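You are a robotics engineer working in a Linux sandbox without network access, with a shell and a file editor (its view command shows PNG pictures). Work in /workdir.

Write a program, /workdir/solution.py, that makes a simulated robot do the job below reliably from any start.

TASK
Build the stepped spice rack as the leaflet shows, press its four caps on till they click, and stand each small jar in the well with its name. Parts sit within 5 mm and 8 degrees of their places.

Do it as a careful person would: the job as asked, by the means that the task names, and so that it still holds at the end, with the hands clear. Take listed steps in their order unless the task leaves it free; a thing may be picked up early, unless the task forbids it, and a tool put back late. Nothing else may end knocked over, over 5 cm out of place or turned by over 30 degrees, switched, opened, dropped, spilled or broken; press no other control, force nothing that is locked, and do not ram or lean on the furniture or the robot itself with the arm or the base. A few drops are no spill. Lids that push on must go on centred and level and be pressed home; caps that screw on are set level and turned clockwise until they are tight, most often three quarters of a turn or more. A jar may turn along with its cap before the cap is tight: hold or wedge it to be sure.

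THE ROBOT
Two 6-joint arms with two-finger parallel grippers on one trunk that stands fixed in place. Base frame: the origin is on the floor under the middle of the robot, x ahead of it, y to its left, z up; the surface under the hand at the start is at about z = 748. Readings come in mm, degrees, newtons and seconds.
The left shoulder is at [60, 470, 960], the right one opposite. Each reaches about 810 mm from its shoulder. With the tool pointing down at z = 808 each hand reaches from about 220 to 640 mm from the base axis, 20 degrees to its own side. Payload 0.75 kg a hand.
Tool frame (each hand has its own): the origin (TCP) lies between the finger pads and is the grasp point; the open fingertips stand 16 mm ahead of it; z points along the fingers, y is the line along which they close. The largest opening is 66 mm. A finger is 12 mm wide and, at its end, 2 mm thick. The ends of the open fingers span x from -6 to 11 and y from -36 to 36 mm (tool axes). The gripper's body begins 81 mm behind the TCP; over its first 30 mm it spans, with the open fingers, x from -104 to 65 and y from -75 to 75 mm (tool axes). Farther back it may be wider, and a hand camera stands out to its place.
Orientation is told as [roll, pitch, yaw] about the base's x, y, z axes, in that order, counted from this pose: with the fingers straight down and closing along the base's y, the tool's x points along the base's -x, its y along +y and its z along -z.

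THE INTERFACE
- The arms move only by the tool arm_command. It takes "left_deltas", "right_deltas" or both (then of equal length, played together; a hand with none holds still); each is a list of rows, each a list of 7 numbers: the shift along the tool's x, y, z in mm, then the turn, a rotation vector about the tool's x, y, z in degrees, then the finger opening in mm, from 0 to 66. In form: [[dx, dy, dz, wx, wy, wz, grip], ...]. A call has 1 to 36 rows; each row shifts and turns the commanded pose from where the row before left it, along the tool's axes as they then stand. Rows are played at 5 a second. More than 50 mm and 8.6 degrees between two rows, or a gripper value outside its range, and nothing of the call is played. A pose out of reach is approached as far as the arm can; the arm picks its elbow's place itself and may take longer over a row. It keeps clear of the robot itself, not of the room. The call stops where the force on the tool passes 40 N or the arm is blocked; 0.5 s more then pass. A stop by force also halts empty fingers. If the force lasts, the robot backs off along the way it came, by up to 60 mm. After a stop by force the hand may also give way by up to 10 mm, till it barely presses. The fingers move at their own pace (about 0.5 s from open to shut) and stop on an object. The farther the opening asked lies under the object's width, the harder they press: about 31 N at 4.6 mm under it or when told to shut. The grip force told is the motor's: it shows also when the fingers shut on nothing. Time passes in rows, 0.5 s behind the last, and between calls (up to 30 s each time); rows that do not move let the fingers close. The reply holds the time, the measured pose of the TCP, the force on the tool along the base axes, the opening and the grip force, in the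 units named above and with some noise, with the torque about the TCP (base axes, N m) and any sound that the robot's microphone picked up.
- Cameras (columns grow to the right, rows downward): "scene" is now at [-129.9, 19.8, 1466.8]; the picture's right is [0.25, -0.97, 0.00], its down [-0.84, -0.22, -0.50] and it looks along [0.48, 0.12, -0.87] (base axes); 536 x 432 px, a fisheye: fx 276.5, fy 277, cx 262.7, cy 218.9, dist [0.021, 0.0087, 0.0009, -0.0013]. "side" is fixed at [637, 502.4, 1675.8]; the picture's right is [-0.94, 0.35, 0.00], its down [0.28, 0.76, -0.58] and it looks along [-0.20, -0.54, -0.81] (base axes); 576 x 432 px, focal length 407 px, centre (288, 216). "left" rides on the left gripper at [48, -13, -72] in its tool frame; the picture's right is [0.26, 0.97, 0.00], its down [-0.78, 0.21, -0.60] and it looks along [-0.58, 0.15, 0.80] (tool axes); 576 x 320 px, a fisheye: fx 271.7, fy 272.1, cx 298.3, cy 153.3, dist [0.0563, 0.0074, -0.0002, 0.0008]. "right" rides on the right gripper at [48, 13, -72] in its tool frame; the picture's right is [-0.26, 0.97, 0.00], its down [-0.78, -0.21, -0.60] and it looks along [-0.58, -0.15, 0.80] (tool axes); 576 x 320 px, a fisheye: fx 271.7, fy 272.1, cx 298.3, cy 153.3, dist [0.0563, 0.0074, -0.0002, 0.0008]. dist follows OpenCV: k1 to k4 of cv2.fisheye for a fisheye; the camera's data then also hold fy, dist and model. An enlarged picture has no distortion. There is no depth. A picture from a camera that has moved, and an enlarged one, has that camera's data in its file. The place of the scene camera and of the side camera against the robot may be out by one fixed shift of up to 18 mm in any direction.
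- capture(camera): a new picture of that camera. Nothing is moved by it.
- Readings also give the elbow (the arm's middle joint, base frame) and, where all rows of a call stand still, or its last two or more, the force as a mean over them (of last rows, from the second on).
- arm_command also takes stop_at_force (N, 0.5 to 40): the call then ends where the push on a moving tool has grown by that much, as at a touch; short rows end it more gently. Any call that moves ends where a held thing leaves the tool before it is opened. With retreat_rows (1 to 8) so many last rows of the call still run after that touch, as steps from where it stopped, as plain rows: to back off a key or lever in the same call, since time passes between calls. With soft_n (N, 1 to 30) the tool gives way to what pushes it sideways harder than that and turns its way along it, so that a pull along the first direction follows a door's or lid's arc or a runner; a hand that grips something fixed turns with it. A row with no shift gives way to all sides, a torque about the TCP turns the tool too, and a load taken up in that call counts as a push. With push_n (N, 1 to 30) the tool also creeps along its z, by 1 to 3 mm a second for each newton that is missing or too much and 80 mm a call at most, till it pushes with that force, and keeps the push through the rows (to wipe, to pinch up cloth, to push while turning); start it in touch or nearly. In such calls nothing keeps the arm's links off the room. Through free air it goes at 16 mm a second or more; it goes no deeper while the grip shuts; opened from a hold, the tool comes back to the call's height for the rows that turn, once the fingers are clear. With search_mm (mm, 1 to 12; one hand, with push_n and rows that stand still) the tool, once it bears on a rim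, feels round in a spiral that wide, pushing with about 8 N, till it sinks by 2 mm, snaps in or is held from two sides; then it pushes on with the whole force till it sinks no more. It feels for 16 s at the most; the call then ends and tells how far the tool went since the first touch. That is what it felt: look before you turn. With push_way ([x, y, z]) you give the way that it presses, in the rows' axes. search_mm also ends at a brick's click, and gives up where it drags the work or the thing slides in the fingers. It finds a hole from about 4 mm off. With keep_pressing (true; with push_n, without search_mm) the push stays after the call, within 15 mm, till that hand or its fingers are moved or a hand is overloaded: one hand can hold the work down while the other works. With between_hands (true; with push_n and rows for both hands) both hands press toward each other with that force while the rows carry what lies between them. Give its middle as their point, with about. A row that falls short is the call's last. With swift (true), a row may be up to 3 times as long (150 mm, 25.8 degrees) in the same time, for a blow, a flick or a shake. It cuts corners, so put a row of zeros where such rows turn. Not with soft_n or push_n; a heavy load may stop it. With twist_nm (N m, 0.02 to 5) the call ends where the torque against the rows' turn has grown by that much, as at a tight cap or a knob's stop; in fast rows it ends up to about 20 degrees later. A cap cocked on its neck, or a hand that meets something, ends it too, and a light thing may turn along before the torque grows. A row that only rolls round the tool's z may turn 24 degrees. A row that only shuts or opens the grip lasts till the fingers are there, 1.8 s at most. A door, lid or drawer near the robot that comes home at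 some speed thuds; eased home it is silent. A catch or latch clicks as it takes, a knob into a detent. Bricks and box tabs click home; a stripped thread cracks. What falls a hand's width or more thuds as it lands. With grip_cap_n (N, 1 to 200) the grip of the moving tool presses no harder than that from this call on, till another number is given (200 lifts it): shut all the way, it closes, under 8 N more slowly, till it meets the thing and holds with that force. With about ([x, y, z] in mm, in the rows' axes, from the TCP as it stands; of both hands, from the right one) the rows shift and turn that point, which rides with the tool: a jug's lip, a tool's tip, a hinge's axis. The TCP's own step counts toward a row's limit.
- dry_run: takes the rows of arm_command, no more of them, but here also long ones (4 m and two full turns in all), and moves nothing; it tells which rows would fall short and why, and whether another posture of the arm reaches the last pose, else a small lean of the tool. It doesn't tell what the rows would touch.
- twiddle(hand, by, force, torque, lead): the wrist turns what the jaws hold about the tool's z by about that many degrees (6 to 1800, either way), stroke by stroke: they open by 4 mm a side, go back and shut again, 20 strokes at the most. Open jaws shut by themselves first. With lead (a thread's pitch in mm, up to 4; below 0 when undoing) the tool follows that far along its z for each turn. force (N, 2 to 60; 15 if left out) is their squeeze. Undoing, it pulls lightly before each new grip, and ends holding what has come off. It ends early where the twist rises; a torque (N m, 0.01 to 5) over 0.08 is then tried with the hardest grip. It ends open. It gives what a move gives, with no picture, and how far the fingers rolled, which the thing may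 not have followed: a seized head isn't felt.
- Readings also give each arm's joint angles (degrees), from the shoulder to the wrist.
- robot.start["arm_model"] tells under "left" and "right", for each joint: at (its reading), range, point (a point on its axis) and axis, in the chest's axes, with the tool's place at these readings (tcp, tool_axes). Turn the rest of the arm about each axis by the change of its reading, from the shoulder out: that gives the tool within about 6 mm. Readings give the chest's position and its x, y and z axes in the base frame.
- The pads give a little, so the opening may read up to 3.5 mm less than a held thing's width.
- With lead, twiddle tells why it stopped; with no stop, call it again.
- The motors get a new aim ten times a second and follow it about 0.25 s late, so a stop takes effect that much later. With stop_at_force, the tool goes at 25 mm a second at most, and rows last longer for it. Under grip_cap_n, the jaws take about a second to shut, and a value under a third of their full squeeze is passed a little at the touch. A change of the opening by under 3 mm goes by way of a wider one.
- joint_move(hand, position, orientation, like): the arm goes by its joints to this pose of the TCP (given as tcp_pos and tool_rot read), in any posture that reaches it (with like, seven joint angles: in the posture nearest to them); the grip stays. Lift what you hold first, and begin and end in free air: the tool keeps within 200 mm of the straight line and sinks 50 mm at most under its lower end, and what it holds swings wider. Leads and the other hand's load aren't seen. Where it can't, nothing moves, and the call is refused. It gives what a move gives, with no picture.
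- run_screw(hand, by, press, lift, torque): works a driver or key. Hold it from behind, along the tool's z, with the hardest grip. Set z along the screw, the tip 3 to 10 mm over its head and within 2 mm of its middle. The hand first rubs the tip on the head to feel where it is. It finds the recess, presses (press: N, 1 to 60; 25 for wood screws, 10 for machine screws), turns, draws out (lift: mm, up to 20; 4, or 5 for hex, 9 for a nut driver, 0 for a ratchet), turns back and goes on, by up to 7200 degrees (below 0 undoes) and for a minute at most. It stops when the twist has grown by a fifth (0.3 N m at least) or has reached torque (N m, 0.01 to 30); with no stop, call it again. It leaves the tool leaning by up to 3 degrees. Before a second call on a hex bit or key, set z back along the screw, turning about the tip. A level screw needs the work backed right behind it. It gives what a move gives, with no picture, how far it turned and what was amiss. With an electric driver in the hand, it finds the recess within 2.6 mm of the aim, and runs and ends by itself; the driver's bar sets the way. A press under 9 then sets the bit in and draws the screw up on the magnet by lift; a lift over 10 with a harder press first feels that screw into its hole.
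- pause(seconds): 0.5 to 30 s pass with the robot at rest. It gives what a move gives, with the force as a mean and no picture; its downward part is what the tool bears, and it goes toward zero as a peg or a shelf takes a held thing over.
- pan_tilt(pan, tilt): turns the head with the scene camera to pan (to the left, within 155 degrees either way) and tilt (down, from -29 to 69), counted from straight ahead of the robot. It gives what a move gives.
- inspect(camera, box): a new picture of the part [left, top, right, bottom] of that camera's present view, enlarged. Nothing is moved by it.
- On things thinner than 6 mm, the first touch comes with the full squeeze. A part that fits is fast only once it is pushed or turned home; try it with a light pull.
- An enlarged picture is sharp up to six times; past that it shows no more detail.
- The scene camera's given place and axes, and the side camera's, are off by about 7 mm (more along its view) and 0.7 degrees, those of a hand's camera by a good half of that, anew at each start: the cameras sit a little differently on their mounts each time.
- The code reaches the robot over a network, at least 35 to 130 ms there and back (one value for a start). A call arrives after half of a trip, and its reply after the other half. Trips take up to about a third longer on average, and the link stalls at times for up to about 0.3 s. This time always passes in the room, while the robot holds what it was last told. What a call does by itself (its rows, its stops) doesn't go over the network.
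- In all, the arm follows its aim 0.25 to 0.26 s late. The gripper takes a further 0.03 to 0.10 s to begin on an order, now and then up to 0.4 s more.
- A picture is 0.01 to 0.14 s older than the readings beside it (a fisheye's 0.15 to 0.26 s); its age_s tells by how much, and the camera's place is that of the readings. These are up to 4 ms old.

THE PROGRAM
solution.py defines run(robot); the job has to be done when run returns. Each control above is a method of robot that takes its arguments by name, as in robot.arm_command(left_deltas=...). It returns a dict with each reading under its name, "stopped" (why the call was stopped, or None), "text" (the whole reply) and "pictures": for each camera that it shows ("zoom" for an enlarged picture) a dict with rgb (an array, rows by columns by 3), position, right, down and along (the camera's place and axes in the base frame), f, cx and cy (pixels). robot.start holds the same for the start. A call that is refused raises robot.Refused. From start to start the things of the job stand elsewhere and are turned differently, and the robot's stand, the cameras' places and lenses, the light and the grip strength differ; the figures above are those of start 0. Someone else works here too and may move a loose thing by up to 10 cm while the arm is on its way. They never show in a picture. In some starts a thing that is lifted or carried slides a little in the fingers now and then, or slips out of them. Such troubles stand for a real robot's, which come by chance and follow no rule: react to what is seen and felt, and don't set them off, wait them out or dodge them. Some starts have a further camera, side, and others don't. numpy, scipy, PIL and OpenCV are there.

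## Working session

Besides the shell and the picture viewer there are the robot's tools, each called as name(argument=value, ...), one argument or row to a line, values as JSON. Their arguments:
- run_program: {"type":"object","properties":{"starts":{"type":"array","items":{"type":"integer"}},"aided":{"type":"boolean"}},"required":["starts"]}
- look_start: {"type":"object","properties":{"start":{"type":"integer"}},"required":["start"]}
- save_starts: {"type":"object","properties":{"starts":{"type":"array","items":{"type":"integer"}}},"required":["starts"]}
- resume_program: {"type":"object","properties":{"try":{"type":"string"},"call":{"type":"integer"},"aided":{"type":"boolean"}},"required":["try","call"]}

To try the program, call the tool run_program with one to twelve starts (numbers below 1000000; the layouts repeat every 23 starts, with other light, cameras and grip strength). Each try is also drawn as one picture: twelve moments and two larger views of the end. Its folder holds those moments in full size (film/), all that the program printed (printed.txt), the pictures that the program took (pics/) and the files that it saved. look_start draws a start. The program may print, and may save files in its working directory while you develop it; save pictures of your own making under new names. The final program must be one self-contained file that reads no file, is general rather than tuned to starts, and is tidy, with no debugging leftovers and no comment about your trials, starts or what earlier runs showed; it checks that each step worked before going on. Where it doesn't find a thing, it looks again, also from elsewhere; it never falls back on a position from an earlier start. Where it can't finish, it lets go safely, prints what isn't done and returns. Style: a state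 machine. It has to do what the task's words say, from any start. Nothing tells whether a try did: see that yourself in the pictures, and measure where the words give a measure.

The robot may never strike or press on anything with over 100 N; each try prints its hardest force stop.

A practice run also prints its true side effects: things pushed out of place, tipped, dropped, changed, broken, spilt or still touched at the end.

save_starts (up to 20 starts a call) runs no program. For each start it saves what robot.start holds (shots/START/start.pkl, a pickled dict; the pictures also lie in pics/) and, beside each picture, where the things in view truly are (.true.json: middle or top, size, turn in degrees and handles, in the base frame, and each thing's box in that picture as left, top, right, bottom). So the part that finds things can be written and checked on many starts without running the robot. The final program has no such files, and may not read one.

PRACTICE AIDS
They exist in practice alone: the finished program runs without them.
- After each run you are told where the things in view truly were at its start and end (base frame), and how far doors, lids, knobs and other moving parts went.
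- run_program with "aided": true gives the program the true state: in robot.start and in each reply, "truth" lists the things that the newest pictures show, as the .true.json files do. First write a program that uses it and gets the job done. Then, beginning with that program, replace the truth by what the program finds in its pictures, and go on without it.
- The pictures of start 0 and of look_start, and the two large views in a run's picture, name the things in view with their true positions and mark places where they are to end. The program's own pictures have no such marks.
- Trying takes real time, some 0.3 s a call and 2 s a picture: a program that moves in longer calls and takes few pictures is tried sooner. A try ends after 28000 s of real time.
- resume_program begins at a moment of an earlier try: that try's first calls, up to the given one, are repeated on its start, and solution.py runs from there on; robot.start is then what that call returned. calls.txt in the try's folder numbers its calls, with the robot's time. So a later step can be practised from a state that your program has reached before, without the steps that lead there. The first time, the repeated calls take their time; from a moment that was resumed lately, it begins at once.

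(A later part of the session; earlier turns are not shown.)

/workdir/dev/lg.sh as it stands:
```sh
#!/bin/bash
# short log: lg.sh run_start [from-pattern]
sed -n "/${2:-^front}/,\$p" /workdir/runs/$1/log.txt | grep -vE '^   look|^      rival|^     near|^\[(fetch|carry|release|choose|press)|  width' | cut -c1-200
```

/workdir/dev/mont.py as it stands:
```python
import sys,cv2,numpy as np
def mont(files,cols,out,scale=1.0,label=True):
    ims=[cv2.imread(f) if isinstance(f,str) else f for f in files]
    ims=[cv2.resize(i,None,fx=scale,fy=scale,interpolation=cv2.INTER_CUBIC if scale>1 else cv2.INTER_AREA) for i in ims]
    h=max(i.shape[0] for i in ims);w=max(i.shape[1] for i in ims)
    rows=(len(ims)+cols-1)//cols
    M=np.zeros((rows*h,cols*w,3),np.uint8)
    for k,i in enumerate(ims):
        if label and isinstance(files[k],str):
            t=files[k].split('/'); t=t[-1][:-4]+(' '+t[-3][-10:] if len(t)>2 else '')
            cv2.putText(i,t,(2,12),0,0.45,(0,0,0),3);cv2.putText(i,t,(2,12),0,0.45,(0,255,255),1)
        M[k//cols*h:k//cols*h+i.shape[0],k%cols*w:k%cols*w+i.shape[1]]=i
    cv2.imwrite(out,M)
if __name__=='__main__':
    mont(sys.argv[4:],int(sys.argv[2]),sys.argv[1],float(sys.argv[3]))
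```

```bash
cd /workdir; bash dev/lg.sh 025_start62 'STEP left side' | cut -c1-150 | head -90; echo; bash dev/lg.sh 025_start62 'STEP left side' | tail -12 | cut -c1-150
```

```text
STEP left side cost 5.3 [('left', 593.0, 160.0)] grasp [14.  0. 59.] tilt 20
[lose call 95 t 251 cpu 254 real 1173]
[search call 95 t 251 cpu 254 real 1173]
  rack [(0.99, [0.2, -0.0, 0.0]), (0.91, [0.2, -0.0, 0.0]), (0.76, [12.4, -0.2, 0.4])]
STEP left side cost 6.4 [('left', 593.0, 160.0)] grasp [ 8.  0. 58.] tilt 40
  before closing [ 0.6   0.42 -1.78 -0.43 -0.09 -0.86]
[insert call 114 t 299 cpu 278 real 1290]
  hover miss 0 [[-1.4, -0.2, -1.3], [-1.3, -0.4, -1.2]]
  hover miss 0 [[0.7, -0.4, 0.5], [0.7, -0.4, 0.4]]
  felt [[1.8, -0.2, 8.3], [1.8, -0.1, 7.8]]
  IN? True [[-0.3, -0.0, 3.0], [-0.2, 0.4, 10.0]]
[insert call 122 t 313 cpu 280 real 1339]
  hover miss 0 [[-0.2, 0.7, -0.8], [-0.2, 1.0, -1.2]]
  felt [[1.4, -0.1, 7.9], [1.4, -0.1, 7.7]]
  IN? True [[-1.0, -0.5, 5.8], [-1.0, -0.2, 9.8]]
[insert call 129 t 334 cpu 290 real 1413]
  hover miss 0 [[-0.1, 2.7, -1.6], [-0.1, 2.5, -1.5]]
  hover miss 0 [[-0.2, 0.3, -1.4], [-0.2, 0.3, -1.3]]
  felt [[1.7, 0.3, 8.7], [1.7, 0.7, 8.2]]
  IN? True [[-1.5, -1.5, 7.4], [-1.5, 0.3, 10.6]]
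[insert call 137 t 348 cpu 293 real 1460]
  hover miss 0 [[-0.7, 0.3, -1.2], [-0.7, 0.6, -1.1]]
  felt [[1.5, -2.8, 9.9], [1.5, -2.1, 8.7]]
  IN? True [[-0.4, -3.4, 11.4], [-0.4, -1.7, 10.8]]
[insert call 144 t 372 cpu 306 real 1530]
  hover miss 0 [[-0.3, 1.0, -1.2], [-0.3, 1.2, -1.0]]
  hover miss 0 [[-0.0, 1.1, -0.8], [-0.0, 0.1, -0.7]]
  hover miss 0 [[-0.6, 0.2, -0.2], [-0.6, -0.2, -0.3]]
  felt [[2.8, 0.4, 6.2], [2.8, 0.3, 5.9]]
  IN? True [[2.6, 0.6, 14.9], [2.9, 0.9, 5.3]]
[insert call 153 t 390 cpu 311 real 1586]
  hover miss 0 [[-0.4, -0.1, -1.8], [-0.4, -0.0, -1.9]]
  felt [[0.2, -0.3, 6.7], [0.2, -0.4, 6.6]]
  IN? True [[3.6, 0.8, -7.2], [3.6, 2.2, -9.9]]
  sunk [[-1.2, 1.2, -7.3], [-1.2, 2.1, -6.6]]
[check call 163 t 414 cpu 321 real 1670]
  STAYS [[0.2, 1.2, 2.2], [0.2, 2.2, 4.2]]
STEP right side cost 21.9 [('right', 587.0, -129.0)] grasp [56.  0. 86.] tilt 40
[lose call 169 t 431 cpu 325 real 1706]
[search call 169 t 431 cpu 325 real 1706]
  rack [(0.83, [-0.1, -0.6, 0.2]), (0.75, [-0.1, -0.6, 0.2]), (0.75, [-0.1, -0.6, 0.2])]
[search call 207 t 591 cpu 434 real 2037]
  rack [(0.82, [-0.0, -0.0, -0.0]), (0.74, [-0.0, -0.0, -0.0]), (0.75, [-0.0, -0.0, -0.0])]
[search call 245 t 764 cpu 547 real 2430]
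  rack [(0.82, [0.0, -0.0, -0.0]), (0.74, [0.0, -0.0, -0.0]), (0.75, [0.0, -0.0, -0.0])]
[search call 283 t 929 cpu 658 real 2810]
  rack [(0.82, [0.0, -0.0, -0.0]), (0.74, [0.0, -0.0, -0.0]), (0.75, [0.0, -0.0, -0.0])]
[search call 322 t 1105 cpu 772 real 3181]
  rack [(0.83, [0.0, 0.0, 0.0]), (0.75, [0.0, 0.0, 0.0]), (0.75, [0.0, -0.0, -0.0])]
[search call 360 t 1265 cpu 879 real 3562]
  rack [(0.82, [-0.0, 0.0, -0.0]), (0.74, [-0.0, 0.0, -0.0]), (0.74, [-0.0, 0.0, -0.0])]
[search call 398 t 1417 cpu 970 real 3869]
  rack [(0.82, [-0.0, -0.0, 0.0]), (0.74, [-0.0, -0.0, 0.0]), (0.75, [-0.0, -0.0, 0.0])]
[search call 437 t 1557 cpu 1050 real 4070]
  rack [(0.81, [0.0, 0.0, -0.0]), (0.73, [0.0, 0.0, -0.0]), (0.74, [0.0, -0.0, -0.0])]
[search call 475 t 1696 cpu 1138 real 4277]
[finish call 475 t 1696 cpu 1138 real 4277]

[search call 283 t 929 cpu 658 real 2810]
  rack [(0.82, [0.0, -0.0, -0.0]), (0.74, [0.0, -0.0, -0.0]), (0.75, [0.0, -0.0, -0.0])]
[search call 322 t 1105 cpu 772 real 3181]
  rack [(0.83, [0.0, 0.0, 0.0]), (0.75, [0.0, 0.0, 0.0]), (0.75, [0.0, -0.0, -0.0])]
[search call 360 t 1265 cpu 879 real 3562]
  rack [(0.82, [-0.0, 0.0, -0.0]), (0.74, [-0.0, 0.0, -0.0]), (0.74, [-0.0, 0.0, -0.0])]
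[search call 398 t 1417 cpu 970 real 3869]
  rack [(0.82, [-0.0, -0.0, 0.0]), (0.74, [-0.0, -0.0, 0.0]), (0.75, [-0.0, -0.0, 0.0])]
[search call 437 t 1557 cpu 1050 real 4070]
  rack [(0.81, [0.0, 0.0, -0.0]), (0.73, [0.0, 0.0, -0.0]), (0.74, [0.0, -0.0, -0.0])]
[search call 475 t 1696 cpu 1138 real 4277]
[finish call 475 t 1696 cpu 1138 real 4277]
```

```bash
cd /workdir/runs/025_start62; grep -n -E 'look|rival' log.txt | sed -n '17,200p' | grep -E 'look' | head -24 | cut -c1-200; grep -B3 -A12 'check call 163' log.txt | cut -c1-200; ls fit*.jpg | wc -l
```

```text
41:   look 17 sup 0.83 595 | plinth 0.99 152 w0.98 (-0.1 -0.2 0 0 0 0) | cam (0.4 0 0 0 -0.1 -0.1)
48:   look 18 sup 0.81 584 | plinth 0.99 150 w0.99 (0.4 0.2 0 0 0 -0.1) | cam (0.5 0.4 -0.1 0 0 0)
58:   look 19 sup 0.76 432 | side 0.52 100 w0.32 (-4.1 -0.4 0.7 0 -0.1 -0.5) | cam (-1.3 -0.2 0.2 0.1 0 0)
59:   look 20 sup 0.62 109 | side 0.33 24 w0.26 (0.3 -0.3 -0.9 0 0 0) | cam (-0.3 0 0 0 0.1 0.1)
66:   look 21 sup 0.86 646 | side 0.86 167 w0.74 (-0.3 0 0.1 0 0 0.1) | cam (-0.4 0.1 0.3 0.1 -0.1 -0.1)
68:   look 22 sup 0.82 197 | side 0.80 63 w0.55 (0.4 -1.1 0 0 0 -0.5) | cam (0.3 -0.1 -0.4 -0.3 0.2 -0.1)
74:   look 23 sup 0.92 456 | side 0.84 57 w0.44 (0 0.5 -5.1 -0.9 0.4 0.2) | plinth 0.91 82 w0.82 (0.2 0.7 0 0 0 -0.1) | cam (0.5 -0.5 -0.2 0.2 -0.2 0.1)
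79:   look 24 sup 0.88 412 | side 0.85 39 w0.52 (1.1 0.3 -3.3 0 3.0 -0.3) | plinth 0.84 77 w0.76 (0.1 -0.4 0 0 0 0) | cam (0 -0.3 0.1 0 -0.1 0.1)
83:   look 25 sup 0.92 435 | side 0.88 57 w0.50 (0.5 0.2 -0.8 0.3 0.4 0.1) | plinth 0.90 80 w0.81 (0.1 0.2 0 0 0 0) | cam (0 -0.1 0.1 -0.1 0 0)
95:   look 26 sup 0.89 400 | side 0.83 40 w0.44 (-0.5 0.1 0.3 -0.5 1.6 0.3) | plinth 0.80 71 w0.69 (0.4 0.5 0 0 0 0.3) | cam (0.1 0 -0.9 0.3 0.1 -0.1)
99:   look 27 sup 0.88 401 | side 0.86 54 w0.52 (0.7 0.1 -0.4 0.5 0 -0.1) | plinth 0.84 74 w0.75 (-0.5 -0.4 0 0 0 -0.2) | cam (0 0.1 0.3 -0.2 -0.1 0.1)
104:   look 28 sup 0.89 384 | side 0.85 41 w0.56 (-1.1 -0.2 0.1 -0.7 1.5 -0.1) | plinth 0.82 66 w0.78 (0.5 0.5 0 0 0 0.3) | cam (-0.1 -0.1 -0.3 0.1 0.1 -0.1)
112:   look 29 sup 0.87 374 | side 0.74 45 w0.35 (0.3 0.1 0 0.6 1.1 0.2) | plinth 0.80 70 w0.72 (-0.5 -0.5 0 0 0 -0.3) | cam (0.1 -0.2 0.2 -0.1 0 0.1)
124:   look 30 sup 0.89 357 | side 0.75 39 w0.46 (-0.6 -0.2 1.2 0.3 0.2 -0.2) | plinth 0.86 66 w0.78 (0.3 0.4 0 0 0 0.1) | cam (0.1 0.3 0.2 0.1 0.1 0)
128:   look 31 sup 0.89 364 | side 0.87 54 w0.54 (0.5 0.1 -0.2 -0.3 -0.2 0.1) | plinth 0.81 66 w0.73 (0.1 0 0 0 0 0.1) | cam (0.4 0.1 -0.7 0.2 0.1 0)
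137:   look 32 sup 0.90 377 | side 0.86 49 w0.60 (1.8 -0.1 1.1 0.1 -1.1 -0.2) | plinth 0.92 79 w0.86 (-0.3 -0.7 0 0 0 -0.1) | cam (0 0.1 0.4 -0.2 -0.1 0)
141:   look 33 sup 0.89 412 | side 0.86 57 w0.62 (-0.3 -0.2 -0.3 0.2 0.4 -0.1) | plinth 0.82 75 w0.69 (-1.6 0.6 0 0 0 0.2) | cam (-0.2 -0.5 0.6 -0.1 0 0.1)
153:   look 34 sup 0.86 368 | side 0.81 21 w0.63 (2.3 0.9 0.5 0.3 -1.0 -0.3) | plinth 0.73 69 w0.67 (0.3 -0.1 0 0 0 0.1) | cam (0 0.4 -0.6 0.1 0 -0.1)
158:   look 35 sup 0.90 483 | side 0.89 67 w0.40 (0.8 1.2 3.2 0.7 0.7 -0.5) | plinth 0.82 77 w0.77 (-0.4 0.3 0 0 0 -0.1) | cam (0 -0.5 -0.1 0 0.1 0.2)
163:   look 36 sup 0.75 632 | side 0.47 38 w0.13 (1.8 -0.6 0.3 0.7 -0.5 0.5) | cam (-1.6 0.8 -0.4 0.1 0.2 0)
167:   look 37 sup 0.78 193 | cam (0.3 0.1 0.3 0 0.1 -0.1)
168:   look 38 sup 0.77 246 | cam (0.4 -0.8 -0.2 0.1 0.1 0)
169:   look 39 sup 0.74 146 | cam (-0.3 1.1 0.4 -0.1 0 0)
170:   look 40 sup 0.80 343 | cam (-0.5 0.2 -0.5 0.1 -0.2 0)
   look 34 sup 0.86 368 | side 0.81 21 w0.63 (2.3 0.9 0.5 0.3 -1.0 -0.3) | plinth 0.73 69 w0.67 (0.3 -0.1 0 0 0 0.1) | cam (0 0.4 -0.6 0.1 0 -0.1)
  IN? True [[3.6, 0.8, -7.2], [3.6, 2.2, -9.9]]
  sunk [[-1.2, 1.2, -7.3], [-1.2, 2.1, -6.6]]
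[check call 163 t 414 cpu 321 real 1670]
      rival 2.09 0.89 67 w0.40 z771.2 ev 210
   look 35 sup 0.90 483 | side 0.89 67 w0.40 (0.8 1.2 3.2 0.7 0.7 -0.5) | plinth 0.82 77 w0.77 (-0.4 0.3 0 0 0 -0.1) | cam (0 -0.5 -0.1 0 0.1 0.2)
  STAYS [[0.2, 1.2, 2.2], [0.2, 2.2, 4.2]]
[choose call 165 t 414 cpu 323 real 1679]
STEP right side cost 21.9 [('right', 587.0, -129.0)] grasp [56.  0. 86.] tilt 40
[fetch call 165 t 414 cpu 324 real 1681]
   look 36 sup 0.75 632 | side 0.47 38 w0.13 (1.8 -0.6 0.3 0.7 -0.5 0.5) | cam (-1.6 0.8 -0.4 0.1 0.2 0)
[lose call 169 t 431 cpu 325 real 1706]
[search call 169 t 431 cpu 325 real 1706]
  rack [(0.83, [-0.1, -0.6, 0.2]), (0.75, [-0.1, -0.6, 0.2]), (0.75, [-0.1, -0.6, 0.2])]
   look 37 sup 0.78 193 | cam (0.3 0.1 0.3 0 0.1 -0.1)
   look 38 sup 0.77 246 | cam (0.4 -0.8 -0.2 0.1 0.1 0)
140
```

```bash
cd /workdir/runs/025_start62; python3 ../../dev/mont.py ../../v/m.jpg 1 1.15 fit019.jpg fit035.jpg fit036.jpg; python3 ../../dev/mont.py ../../v/m2.jpg 1 1.15 fit023.jpg fit024.jpg fit034.jpg
```

```text
(no output)
```

View /workdir/v/m.jpg

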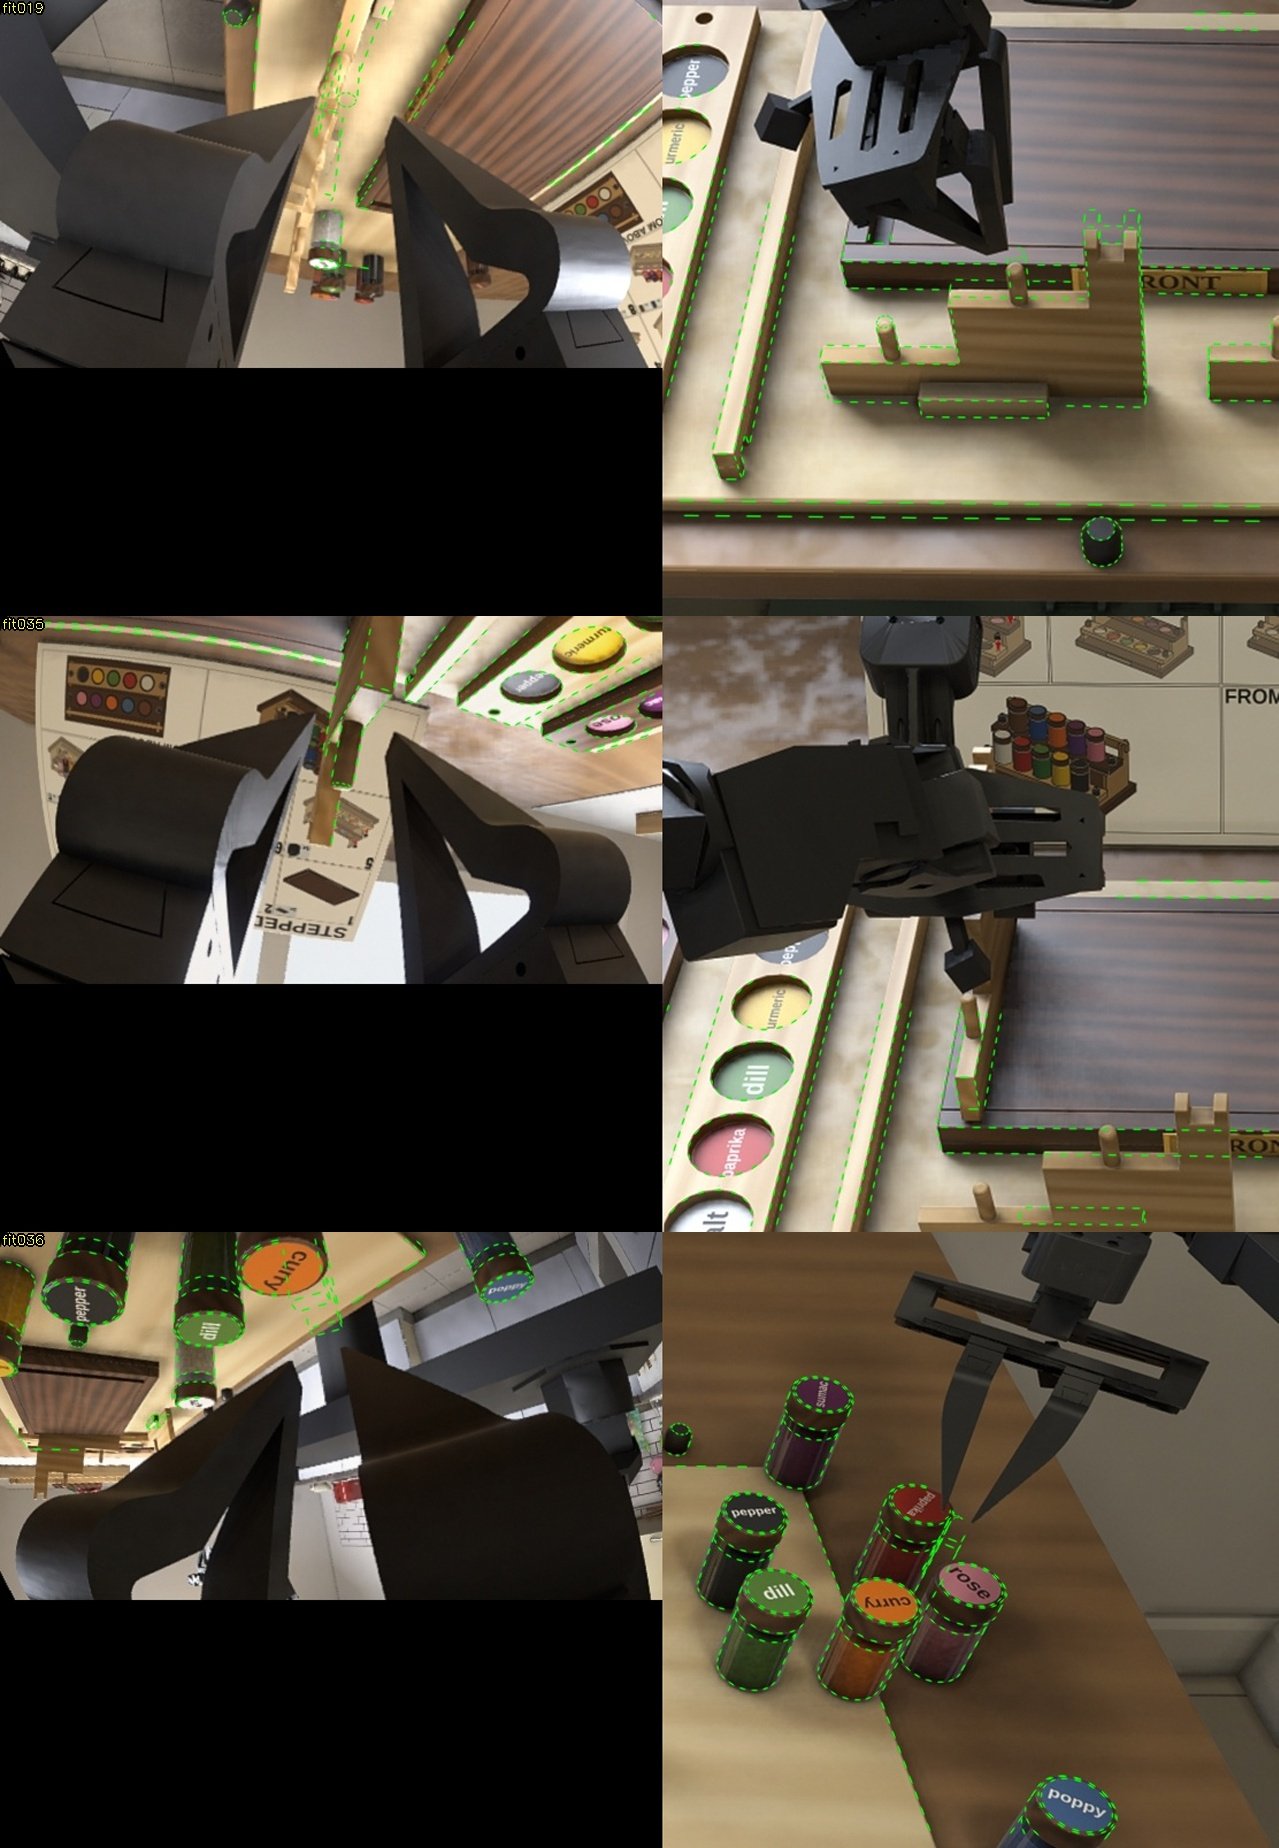

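View /workdir/v/m2.jpg

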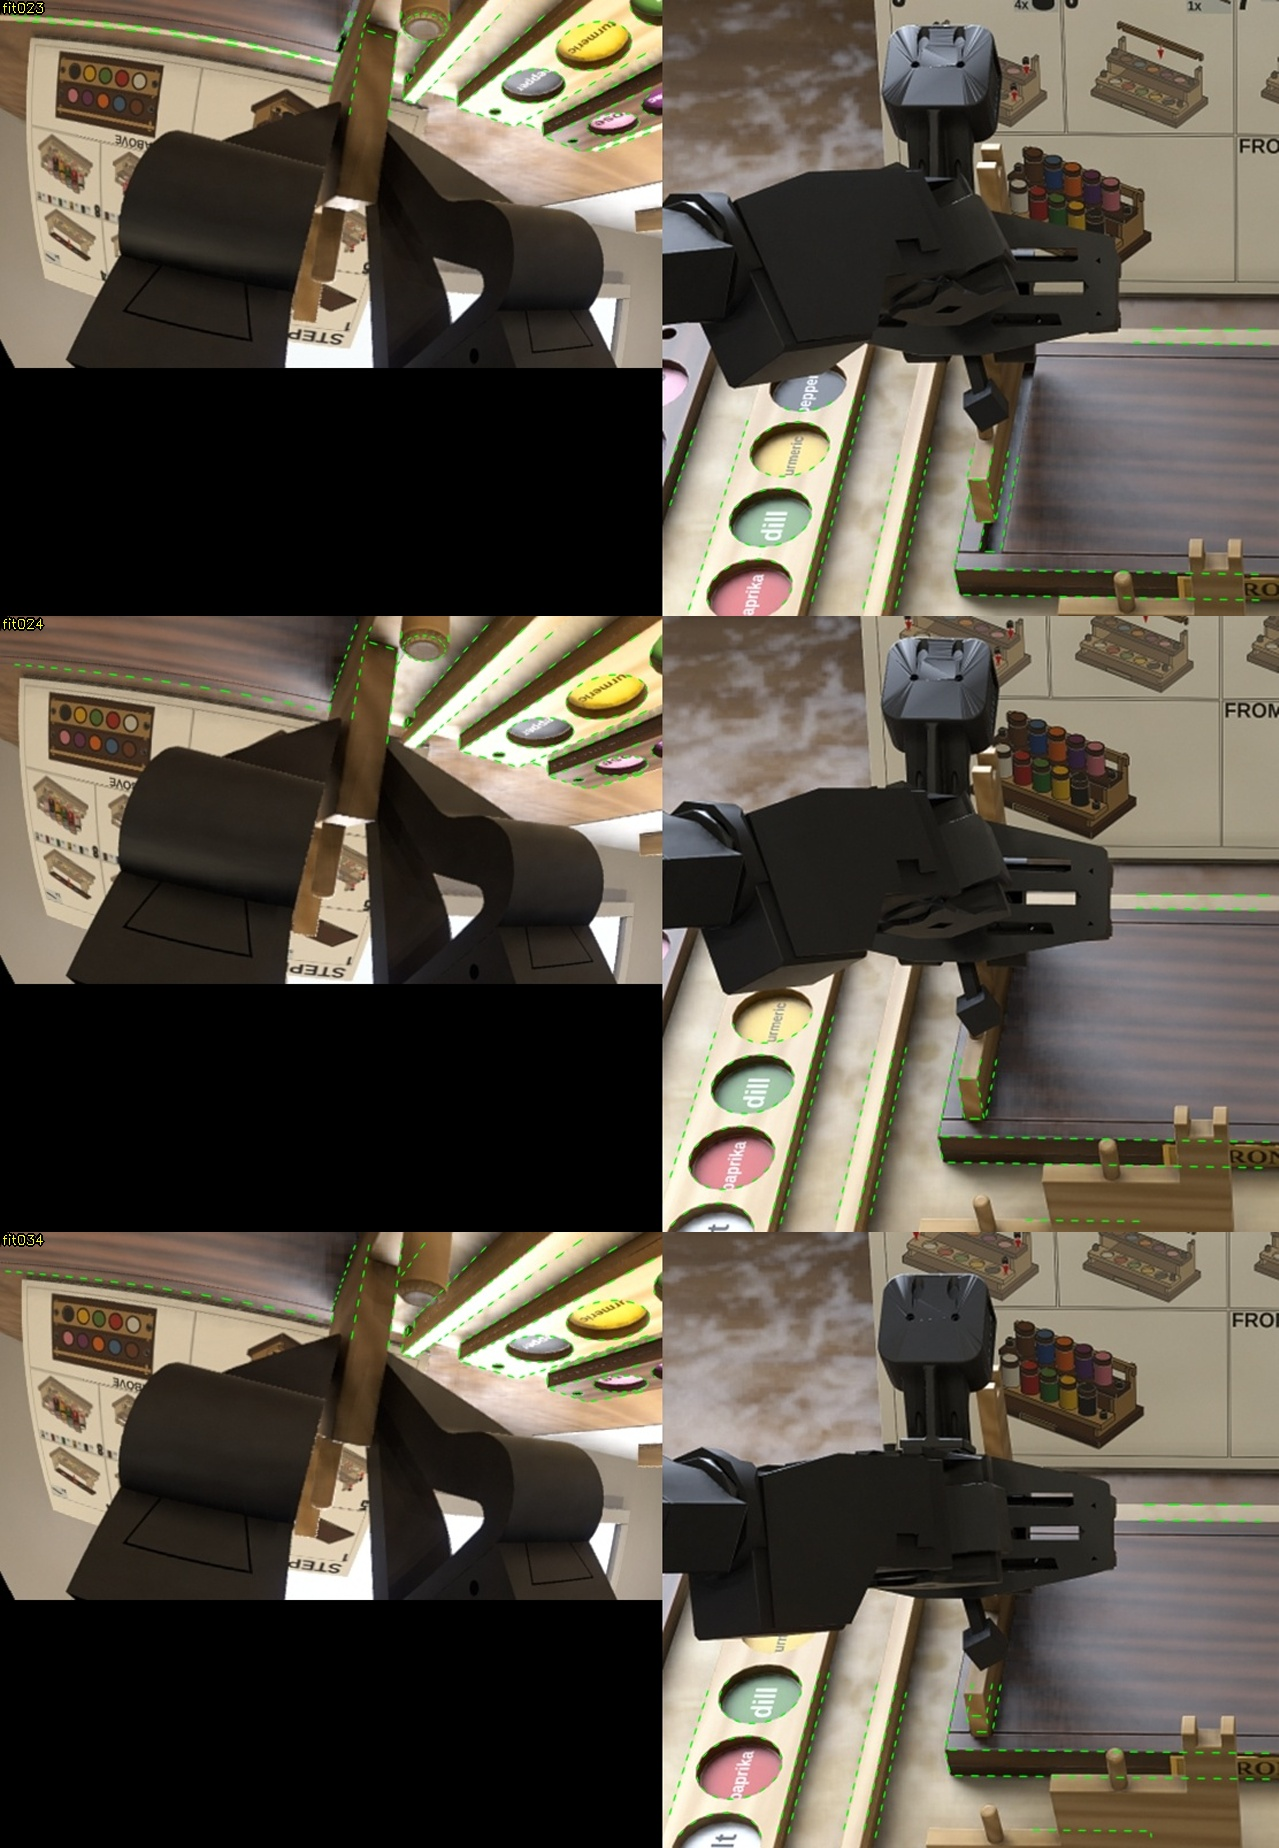

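```bash
cd /workdir; bash dev/lg.sh 025_start48 'STEP left side' | cut -c1-150 | grep -v 'hover miss' | head -100
```

```text
STEP left side cost 5.0 [('left', 544.0, 165.0)] grasp [17.  0. 59.] tilt 10
  before closing [-0.63 -0.49 -0.43 -0.01  0.15 -0.05]
[insert call 116 t 290 cpu 256 real 1295]
  felt [[0.2, -1.4, 8.4], [0.2, -1.2, 7.8]]
  IN? True [[1.7, 0.8, 7.8], [1.7, -0.3, 5.9]]
  sunk [[1.6, -0.8, 5.1], [1.6, -0.6, 3.5]]
[check call 126 t 307 cpu 260 real 1348]
  STAYS [[2.7, -0.4, 5.0], [2.8, 0.2, 1.1]]
  STAYS [[2.2, 0.6, 5.3], [2.3, 0.6, 1.4]]
STEP left side cost 5.0 [('left', 545.0, 165.0)] grasp [17.  0. 59.] tilt 10
  before closing [ 0.56 -1.17  1.11 -0.07  0.18 -0.1 ]
[insert call 139 t 334 cpu 273 real 1412]
  felt [[-0.0, 0.4, 3.0], [-0.0, 0.4, 3.6]]
  IN? True [[-0.5, 0.5, 2.6], [-0.5, 0.3, 4.7]]
  sunk [[-0.2, 0.7, -1.0], [-0.2, 0.4, -0.8]]
[check call 149 t 349 cpu 276 real 1458]
  STAYS [[0.3, 0.4, 1.5], [0.3, 0.8, -0.4]]
STEP right side cost 6.8 [('right', 543.0, -125.0)] grasp [-0.  0. 73.] tilt 10
  before closing [ 1.17 -1.1  -0.08  0.07 -0.09  0.34]
[insert call 160 t 375 cpu 280 real 1508]
  felt [[0.9, -0.0, 7.7], [0.9, 0.2, 6.8]]
  IN? True [[0.7, -0.5, 6.9], [0.7, 0.7, 6.6]]
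  sunk [[1.7, 0.8, 4.1], [1.7, 1.1, 3.1]]
[check call 170 t 390 cpu 282 real 1556]
  STAYS [[1.9, 0.3, -0.2], [1.9, 0.9, 1.9]]
STEP light shelf cost 5.8 [('left', 502.0, 20.0)] grasp [ 0. 58. 21.] tilt 10
  before closing [ 0.05 -0.33 -0.11  0.3  -0.11  0.3 ]
[insert call 181 t 418 cpu 289 real 1619]
  felt [[0.1, 0.4, 13.9], [0.0, 1.7, 13.9]]
  IN? True [[-0.5, 0.1, 12.9], [-1.0, 0.8, 14.2]]
  sunk [[1.8, -0.2, 0.8], [0.8, 0.6, 2.0]]
[check call 193 t 439 cpu 296 real 1684]
  STAYS [[0.7, -0.9, 2.0], [-0.5, 0.0, 2.6]]
STEP dark shelf cost 8.7 [('left', 565.0, 20.0)] grasp [-0. 81. 21.] tilt 20
  before closing [0.33 0.8  2.6  0.02 0.06 0.13]
[insert call 204 t 461 cpu 302 real 1735]
  felt [[0.2, -2.5, 18.4], [-1.7, -0.6, 18.7]]
  IN? True [[1.2, -1.0, 20.8], [-5.3, 1.4, 10.7]]
[insert call 214 t 477 cpu 307 real 1800]
  felt [[-0.2, -3.5, 19.2], [-1.7, 0.5, 20.8]]
  IN? True [[-0.5, -2.5, 22.6], [-5.9, 2.0, 10.0]]
[insert call 223 t 494 cpu 313 real 1864]
  felt [[0.0, -2.3, 19.2], [-1.5, 1.7, 20.1]]
  IN? True [[-0.7, -2.1, 22.8], [-4.5, -3.0, 10.3]]
[insert call 232 t 512 cpu 320 real 1925]
  felt [[-0.1, -4.6, 19.3], [-2.8, -1.4, 20.7]]
  IN? True [[-0.3, -3.5, 22.4], [-5.2, -4.6, 10.5]]
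[insert call 241 t 530 cpu 327 real 1983]
  felt [[1.0, 0.4, 16.1], [-1.8, -0.2, 15.0]]
  IN? True [[0.0, 0.6, 17.2], [-5.2, 2.8, 13.6]]
[insert call 250 t 548 cpu 334 real 2044]
  felt [[-0.1, -3.6, 18.9], [-2.9, -3.0, 21.5]]
  IN? True [[-0.8, -3.8, 22.8], [-5.3, -4.1, 10.7]]
[insert call 259 t 565 cpu 340 real 2108]
  felt [[1.6, -0.3, 13.7], [-0.8, -1.6, 14.7]]
  IN? True [[0.8, -2.3, 13.8], [-4.9, -2.3, 10.8]]
[insert call 268 t 582 cpu 347 real 2179]
  felt [[-1.3, -1.2, 15.1], [-1.4, 1.3, 14.3]]
  IN? True [[-0.0, -2.5, 16.5], [-5.1, -2.4, 11.4]]
[insert call 277 t 635 cpu 390 real 2408]
[recover call 277 t 635 cpu 390 real 2408]
  rack [(0.75, [-0.1, -0.2, -0.1]), (0.58, [-9.8, -2.9, -3.9]), (0.58, [-9.8, -2.9, -3.9])]
   STOP arm_command stopped in row 6 (left hand): the force on the tool passed its limit at 40 N (the readings are from after the stop); the commanded
  BUMPED stopped in row 6 (left hand): the force on the tool passed its limit at 40 N (the readings are from after the stop); the commanded pose is no
[recover call 281 t 644 cpu 395 real 2445]
  rack [(0.56, [-3.4, 0.9, 1.3]), (0.54, [-5.2, 23.7, 1.4]), (0.5, [-4.0, 10.9, 1.5])]
STEP dark shelf cost 6.6 [('left', 571.0, 25.0)] grasp [-0. 81. 21.] tilt 20
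[lose call 298 t 674 cpu 405 real 2541]
[search call 298 t 674 cpu 405 real 2541]
  rack [(0.47, [0.5, -0.2, 0.3]), (0.51, [-1.5, 22.8, 0.2]), (0.51, [-1.5, 22.8, 0.2])]
STEP dark shelf cost 6.1 [('left', 570.0, 48.0)] grasp [-0. 24. 22.] tilt 30
[lose call 315 t 720 cpu 459 real 2729]
[search call 315 t 720 cpu 459 real 2729]
  rack [(0.6, [-0.0, 0.0, -0.0]), (0.52, [-0.0, 0.0, -0.0]), (0.52, [-0.0, 0.0, -0.0])]
STEP dark shelf cost 6.1 [('left', 570.0, 48.0)] grasp [-0. 24. 22.] tilt 30
  before closing [ -8.22 -11.62  -8.22   2.15  -0.94  -0.45]
[lose call 335 t 769 cpu 503 real 2860]
[search call 335 t 769 cpu 503 real 2860]
  rack [(0.6, [-0.0, 0.1, -0.0]), (0.52, [-0.0, 0.1, -0.0]), (0.52, [-0.0, 0.1, -0.0])]
STEP dark shelf cost 5.9 [('left', 570.0, 48.0)] grasp [-0. 24. 22.] tilt 30
  before closing [ -5.55 -10.53  -8.56   2.32  -0.39  -0.36]
[lose call 355 t 818 cpu 554 real 3026]
[search call 355 t 818 cpu 554 real 3026]
  rack [(0.6, [0.0, -0.0, -0.0]), (0.52, [0.0, -0.0, -0.0]), (0.52, [0.0, 0.0, -0.0])]
STEP dark shelf cost 6.0 [('left', 570.0, 48.0)] grasp [-0. 24. 22.] tilt 30
  before closing [-5.19 -8.63 -8.62  2.06 -0.23 -0.43]
[lose call 375 t 866 cpu 600 real 3161]
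[search call 375 t 866 cpu 600 real 3162]
  rack [(0.62, [-0.0, 0.1, -0.0]), (0.54, [-0.0, 0.1, -0.0]), (0.54, [-0.0, 0.1, -0.0])]
STEP dark shelf cost 5.9 [('left', 570.0, 49.0)] grasp [-0. 24. 22.] tilt 30
  before closing [ -5.14 -10.49  -8.92   2.15  -0.05  -0.89]
[lose call 395 t 915 cpu 653 real 3322]
[search call 395 t 915 cpu 653 real 3322]
  rack [(0.61, [0.0, 0.0, 0.0]), (0.53, [0.0, 0.0, 0.0]), (0.53, [0.0, 0.0, 0.0])]
STEP dark shelf cost 6.0 [('left', 570.0, 49.0)] grasp [-0. 24. 22.] tilt 30
  before closing [ -5.95 -10.65  -8.46   2.27  -0.24  -0.41]
[lose call 415 t 964 cpu 695 real 3466]
[search call 415 t 964 cpu 695 real 3467]
  rack [(0.61, [0.0, -0.1, -0.0]), (0.53, [0.0, -0.1, -0.0]), (0.53, [0.0, -0.0, -0.0])]
STEP dark shelf cost 6.0 [('left', 570.0, 49.0)] grasp [-0. 24. 22.] tilt 30
```

```bash
cd /workdir; bash dev/lg.sh 025_start65 'STEP left side' | cut -c1-150 | grep -vE 'hover miss|before clos' | head -100;
```

```text
STEP left side cost 5.2 [('left', 590.0, 231.0)] grasp [14.  0. 59.] tilt 20
[insert call 97 t 249 cpu 169 real 985]
  felt [[-0.7, -0.8, 4.4], [-0.7, -0.6, 5.3]]
  IN? True [[-1.4, 0.5, 2.3], [-1.3, 0.5, 5.6]]
  sunk [[0.6, -0.3, -0.5], [0.6, -0.2, -0.8]]
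[check call 107 t 265 cpu 172 real 1036]
  STAYS [[1.0, -0.2, 1.4], [1.0, 0.2, -0.4]]
STEP right side cost 14.0 [('right', 435.0, -136.0), ('right', 577.0, -58.0)] grasp [42.  0. 66.] tilt 40
STEP right side cost 7.3 [('right', 577.0, -58.0)] grasp [-9.  0. 72.] tilt 40
[insert call 134 t 319 cpu 182 real 1151]
  felt [[-0.2, -0.2, 4.5], [-0.2, -0.3, 4.0]]
  IN? True [[-0.1, -0.2, 4.1], [-0.1, 0.3, 4.3]]
  sunk [[0.3, 0.5, 0.4], [0.3, 0.4, -0.3]]
[check call 144 t 334 cpu 184 real 1196]
  STAYS [[-0.1, -0.4, -0.3], [-0.1, 0.3, 0.5]]
STEP light shelf cost 7.0 [('left', 541.0, 88.0)] grasp [-0. 41. 21.] tilt 20
[insert call 155 t 360 cpu 189 real 1250]
  felt [[-0.0, -0.3, 15.5], [-0.5, 0.2, 14.7]]
  IN? True [[0.7, 0.7, 14.7], [-0.2, 1.0, 14.5]]
  sunk [[-0.0, -0.7, 0.2], [0.1, -0.4, 0.7]]
[check call 166 t 380 cpu 195 real 1308]
  STAYS [[-0.3, 0.4, -0.4], [-0.0, 0.8, 0.3]]
[make_way call 168 t 380 cpu 199 real 1317]
[search call 168 t 380 cpu 203 real 1321]
  rack [(0.98, [0.4, 0.4, 0.0]), (0.9, [0.4, 0.4, 0.0]), (0.9, [0.4, 0.4, 0.0])]
STEP dark shelf cost 23.2 [('left', 574.0, 460.0), ('left', 605.0, 86.0)] grasp [ 0.  4. 19.] tilt 40
STEP dark shelf cost 17.1 [('left', 605.0, 86.0)] grasp [-0. 87. 22.] tilt 40
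[insert call 202 t 469 cpu 249 real 1509]
  felt [[-0.4, -0.6, 15.7], [-1.3, -0.2, 16.3]]
  IN? True [[-0.5, 1.0, 17.1], [-0.8, 0.5, 7.1]]
  sunk [[0.8, -2.7, 7.8], [-1.1, -3.2, 10.7]]
[check call 214 t 490 cpu 256 real 1577]
  STAYS [[-0.2, -0.7, 0.0], [-0.4, -0.8, 0.1]]
STEP left cap of the light shelf cost 11.8 [('right', 384.0, -20.0), ('left', 547.0, 233.0)] grasp [ 2.  0. 23.] tilt 20
STEP left cap of the light shelf cost 5.7 [('left', 547.0, 233.0)] grasp [ 0.  0. 23.] tilt 20
[insert call 239 t 546 cpu 267 real 1687]
  felt [[1.6, 0.3, 1.5]]
  IN? True [[1.5, 0.3, 1.2]]
[check call 246 t 555 cpu 268 real 1711]
  STAYS [[0.3, 0.2, -0.2]]
PRESS left cap of the light shelf left 0.0 {}
   TEXT heard: snap
  press 8.0 [0.21 0.33 0.28] [-5.   2.5 10. ]
STEP right cap of the light shelf cost 5.8 [('right', 533.0, -56.0)] grasp [-2.  0. 23.] tilt 30
[insert call 263 t 591 cpu 271 real 1776]
  felt [[0.7, 0.1, 0.8]]
  IN? True [[0.9, 0.1, 0.5]]
[check call 271 t 601 cpu 273 real 1805]
  STAYS [[1.6, 0.8, 0.2]]
PRESS right cap of the light shelf right 0.8 {'snap': 1}
  press 8.0 [ 0.27 -0.7  -0.65] [ 5.5  4.4 10.5]
   TEXT heard: snap
  press 14.0 [ 0.18 -1.1  -1.75] [ 3.7  3.2 13.5]
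STEP left cap of the dark shelf cost 14.1 [('left', 611.0, 230.0)] grasp [-6.  0. 21.] tilt 45
[insert call 290 t 639 cpu 279 real 1880]
  felt [[1.4, 0.3, 2.5]]
  IN? True [[-0.0, 0.3, 1.7]]
[check call 297 t 648 cpu 281 real 1904]
  STAYS [[0.1, 0.3, 0.7]]
PRESS left cap of the dark shelf left 0.4 {'snap': 2}
  press 8.0 [ 0.76 -0.97  1.12] [ 4.6 -2.1  9.8]
   TEXT heard: snap
  press 14.0 [ 0.07 -0.07  0.31] [ 6.3 -2.  16. ]
STEP right cap of the dark shelf cost 12.3 [('right', 597.0, -61.0)] grasp [-3.  0. 22.] tilt 30
[insert call 315 t 681 cpu 285 real 1963]
  felt [[-0.4, 1.2, 0.9]]
  IN? True [[0.8, 0.6, 0.8]]
[check call 322 t 690 cpu 286 real 1984]
  STAYS [[0.7, 0.9, 0.7]]
PRESS right cap of the dark shelf right 1.8 {'snap': 3}
  press 8.0 [ 0.73 -0.94 -0.86] [-8.3 -6.7  7.8]
   TEXT heard: snap
  press 14.0 [ 0.2  -1.02 -1.37] [-6.  -5.2 11.4]
[make_way call 332 t 702 cpu 289 real 2009]
[search call 332 t 702 cpu 292 real 2012]
  rack [(1.01, [-0.4, -0.1, 0.2]), (0.93, [-0.4, -0.1, 0.2]), (0.36, [33.4, -2.0, 0.2])]
[make_way call 343 t 711 cpu 311 real 2063]
[search call 343 t 711 cpu 315 real 2067]
  rack [(1.01, [-0.0, -0.0, -0.0]), (0.93, [-0.0, -0.0, -0.0]), (0.93, [-0.0, -0.0, -0.0])]
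[make_way call 353 t 711 cpu 335 real 2142]
[search call 353 t 711 cpu 339 real 2150]
  rack [(1.01, [-0.0, -0.0, -0.0]), (0.93, [-0.0, -0.0, -0.0]), (0.93, [-0.0, -0.0, -0.0])]
[make_way call 363 t 711 cpu 351 real 2209]
[search call 363 t 711 cpu 354 real 2212]
  rack [(1.01, [0.0, 0.0, 0.0]), (0.93, [0.0, 0.0, 0.0]), (0.93, [0.0, -0.0, -0.0])]
[make_way call 373 t 711 cpu 374 real 2285]
[search call 373 t 711 cpu 378 real 2289]
  rack [(1.01, [-0.0, 0.0, -0.0]), (0.93, [-0.0, 0.0, -0.0]), (0.93, [-0.0, -0.0, -0.0])]
[make_way call 383 t 711 cpu 396 real 2354]
[search call 383 t 711 cpu 400 real 2359]
  rack [(1.01, [-0.0, 0.0, 0.0]), (0.93, [-0.0, 0.0, 0.0]), (0.93, [-0.0, -0.0, -0.0])]
[make_way call 393 t 711 cpu 419 real 2423]
[search call 393 t 711 cpu 423 real 2428]
  rack [(1.01, [0.0, 0.0, 0.0]), (0.93, [0.0, 0.0, 0.0]), (0.93, [-0.0, -0.0, -0.0])]
[make_way call 403 t 711 cpu 442 real 2492]
[search call 403 t 711 cpu 446 real 2498]
  rack [(1.01, [-0.0, -0.0, -0.0]), (0.93, [-0.0, -0.0, -0.0]), (0.93, [-0.0, -0.0, -0.0])]
[make_way call 413 t 711 cpu 466 real 2594]
[search call 413 t 711 cpu 470 real 2605]
[finish call 413 t 711 cpu 470 real 2605]
```

```bash
cd /workdir; bash dev/lg.sh 025_start51 'STEP rail' | cut -c1-150 | grep -vE 'before clos' | head -70;  bash dev/lg.sh 025_start51 'STEP rail' | tail -8 | cut -c1-150
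```

```text
STEP rail cost 8.4 [('left', 614.0, 52.0)] grasp [ -0. 107.  23.] tilt 40
[insert call 316 t 650 cpu 408 real 2117]
[recover call 318 t 650 cpu 422 real 2150]
  rack [(1.0, [0.2, -0.2, 0.0]), (0.49, [-8.2, -1.1, -0.1]), (0.5, [-8.1, -1.0, -0.0])]
STEP rail cost 8.3 [('left', 614.0, 52.0)] grasp [-0. 90. 22.] tilt 50
[insert call 338 t 694 cpu 431 real 2242]
[recover call 340 t 694 cpu 446 real 2280]
  rack [(1.0, [0.1, -0.0, 0.0]), (0.48, [-8.2, -1.0, -0.0]), (0.47, [-8.4, -1.0, 0.1])]
STEP rail cost 8.2 [('left', 614.0, 52.0)] grasp [-0. 90. 22.] tilt 50
[insert call 359 t 743 cpu 458 real 2385]
[recover call 361 t 743 cpu 474 real 2410]
  rack [(1.0, [0.1, 0.1, -0.0]), (0.49, [-8.1, -0.9, -0.1]), (0.46, [-8.5, -1.1, -0.1])]
STEP rail cost 8.1 [('left', 614.0, 52.0)] grasp [-0. 90. 22.] tilt 50
[lose call 378 t 789 cpu 486 real 2501]
[search call 378 t 789 cpu 487 real 2501]
  rack [(0.88, [0.5, 0.2, 0.1]), (0.52, [-6.5, -0.1, 0.1]), (0.52, [-6.5, -0.2, 0.1])]
STEP rail cost 8.1 [('left', 614.0, 52.0)] grasp [-0. 90. 22.] tilt 50
[insert call 398 t 842 cpu 522 real 2674]
[recover call 400 t 842 cpu 536 real 2698]
  rack [(0.99, [0.2, -0.1, -0.0]), (0.49, [-8.2, -1.0, -0.1]), (0.49, [-8.1, -0.9, -0.1])]
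STEP rail cost 8.1 [('left', 614.0, 52.0)] grasp [-0. 90. 22.] tilt 50
[insert call 420 t 888 cpu 546 real 2791]
[recover call 422 t 888 cpu 560 real 2818]
  rack [(1.0, [0.3, 0.0, -0.0]), (0.49, [-8.2, -1.0, -0.0]), (0.49, [-8.1, -0.9, -0.1])]
STEP rail cost 8.1 [('left', 614.0, 52.0)] grasp [-0. 90. 22.] tilt 50
[lose call 439 t 931 cpu 571 real 2904]
[search call 439 t 931 cpu 571 real 2904]
  rack [(0.89, [0.5, 0.2, 0.0]), (0.52, [-6.7, -0.2, -0.1]), (0.32, [51.0, 0.5, 0.3])]
STEP rail cost 8.1 [('left', 614.0, 52.0)] grasp [-0. 90. 22.] tilt 50
[insert call 459 t 974 cpu 594 real 2994]
[recover call 461 t 974 cpu 605 real 3012]
  rack [(1.0, [0.2, -0.1, -0.0]), (0.49, [-8.0, -1.1, -0.2]), (0.47, [-8.0, -1.0, -0.3])]
STEP rail cost 8.1 [('left', 614.0, 52.0)] grasp [-0. 90. 22.] tilt 50
[lose call 478 t 1012 cpu 615 real 3096]
[search call 478 t 1012 cpu 615 real 3096]
  rack [(0.92, [0.5, 0.2, 0.0]), (0.47, [-6.7, -0.2, 0.1]), (0.36, [43.5, -0.2, 0.2])]
STEP rail cost 8.1 [('left', 614.0, 52.0)] grasp [-0. 90. 22.] tilt 50
[lose call 495 t 1049 cpu 636 real 3188]
[search call 495 t 1049 cpu 636 real 3188]
  rack [(0.92, [-0.0, 0.0, -0.0]), (0.47, [-7.2, -0.4, 0.0]), (0.33, [33.6, -0.4, 0.1])]
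STEP rail cost 8.1 [('left', 614.0, 52.0)] grasp [-0. 90. 22.] tilt 50
[insert call 515 t 1094 cpu 660 real 3296]
[recover call 517 t 1094 cpu 675 real 3331]
  rack [(1.0, [0.2, -0.1, 0.0]), (0.49, [-8.1, -1.0, -0.1]), (0.47, [-8.1, -1.0, -0.3])]
STEP rail cost 8.1 [('left', 614.0, 52.0)] grasp [-0. 90. 22.] tilt 50
[lose call 534 t 1133 cpu 682 real 3408]
[search call 534 t 1133 cpu 682 real 3408]
  rack [(0.9, [0.5, 0.2, 0.1]), (0.44, [-5.9, -0.2, -0.3]), (0.45, [-6.0, -0.1, -0.3])]
STEP rail cost 8.1 [('left', 614.0, 52.0)] grasp [-0. 90. 22.] tilt 50
[insert call 554 t 1176 cpu 704 real 3517]
[recover call 556 t 1176 cpu 713 real 3532]
  rack [(1.0, [0.2, -0.0, 0.0]), (0.49, [-8.1, -1.0, -0.2]), (0.47, [-8.4, -1.1, -0.1])]
STEP rail cost 8.1 [('left', 614.0, 52.0)] grasp [-0. 90. 22.] tilt 50
[insert call 576 t 1215 cpu 721 real 3617]
[recover call 578 t 1215 cpu 730 real 3633]
[finish call 578 t 1215 cpu 730 real 3633]
[insert call 554 t 1176 cpu 704 real 3517]
[recover call 556 t 1176 cpu 713 real 3532]
  rack [(1.0, [0.2, -0.0, 0.0]), (0.49, [-8.1, -1.0, -0.2]), (0.47, [-8.4, -1.1, -0.1])]
STEP rail cost 8.1 [('left', 614.0, 52.0)] grasp [-0. 90. 22.] tilt 50
  before closing [ 2.73 -0.98  0.77 -0.04 -0.27 -0.09]
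[insert call 576 t 1215 cpu 721 real 3617]
[recover call 578 t 1215 cpu 730 real 3633]
[finish call 578 t 1215 cpu 730 real 3633]
```

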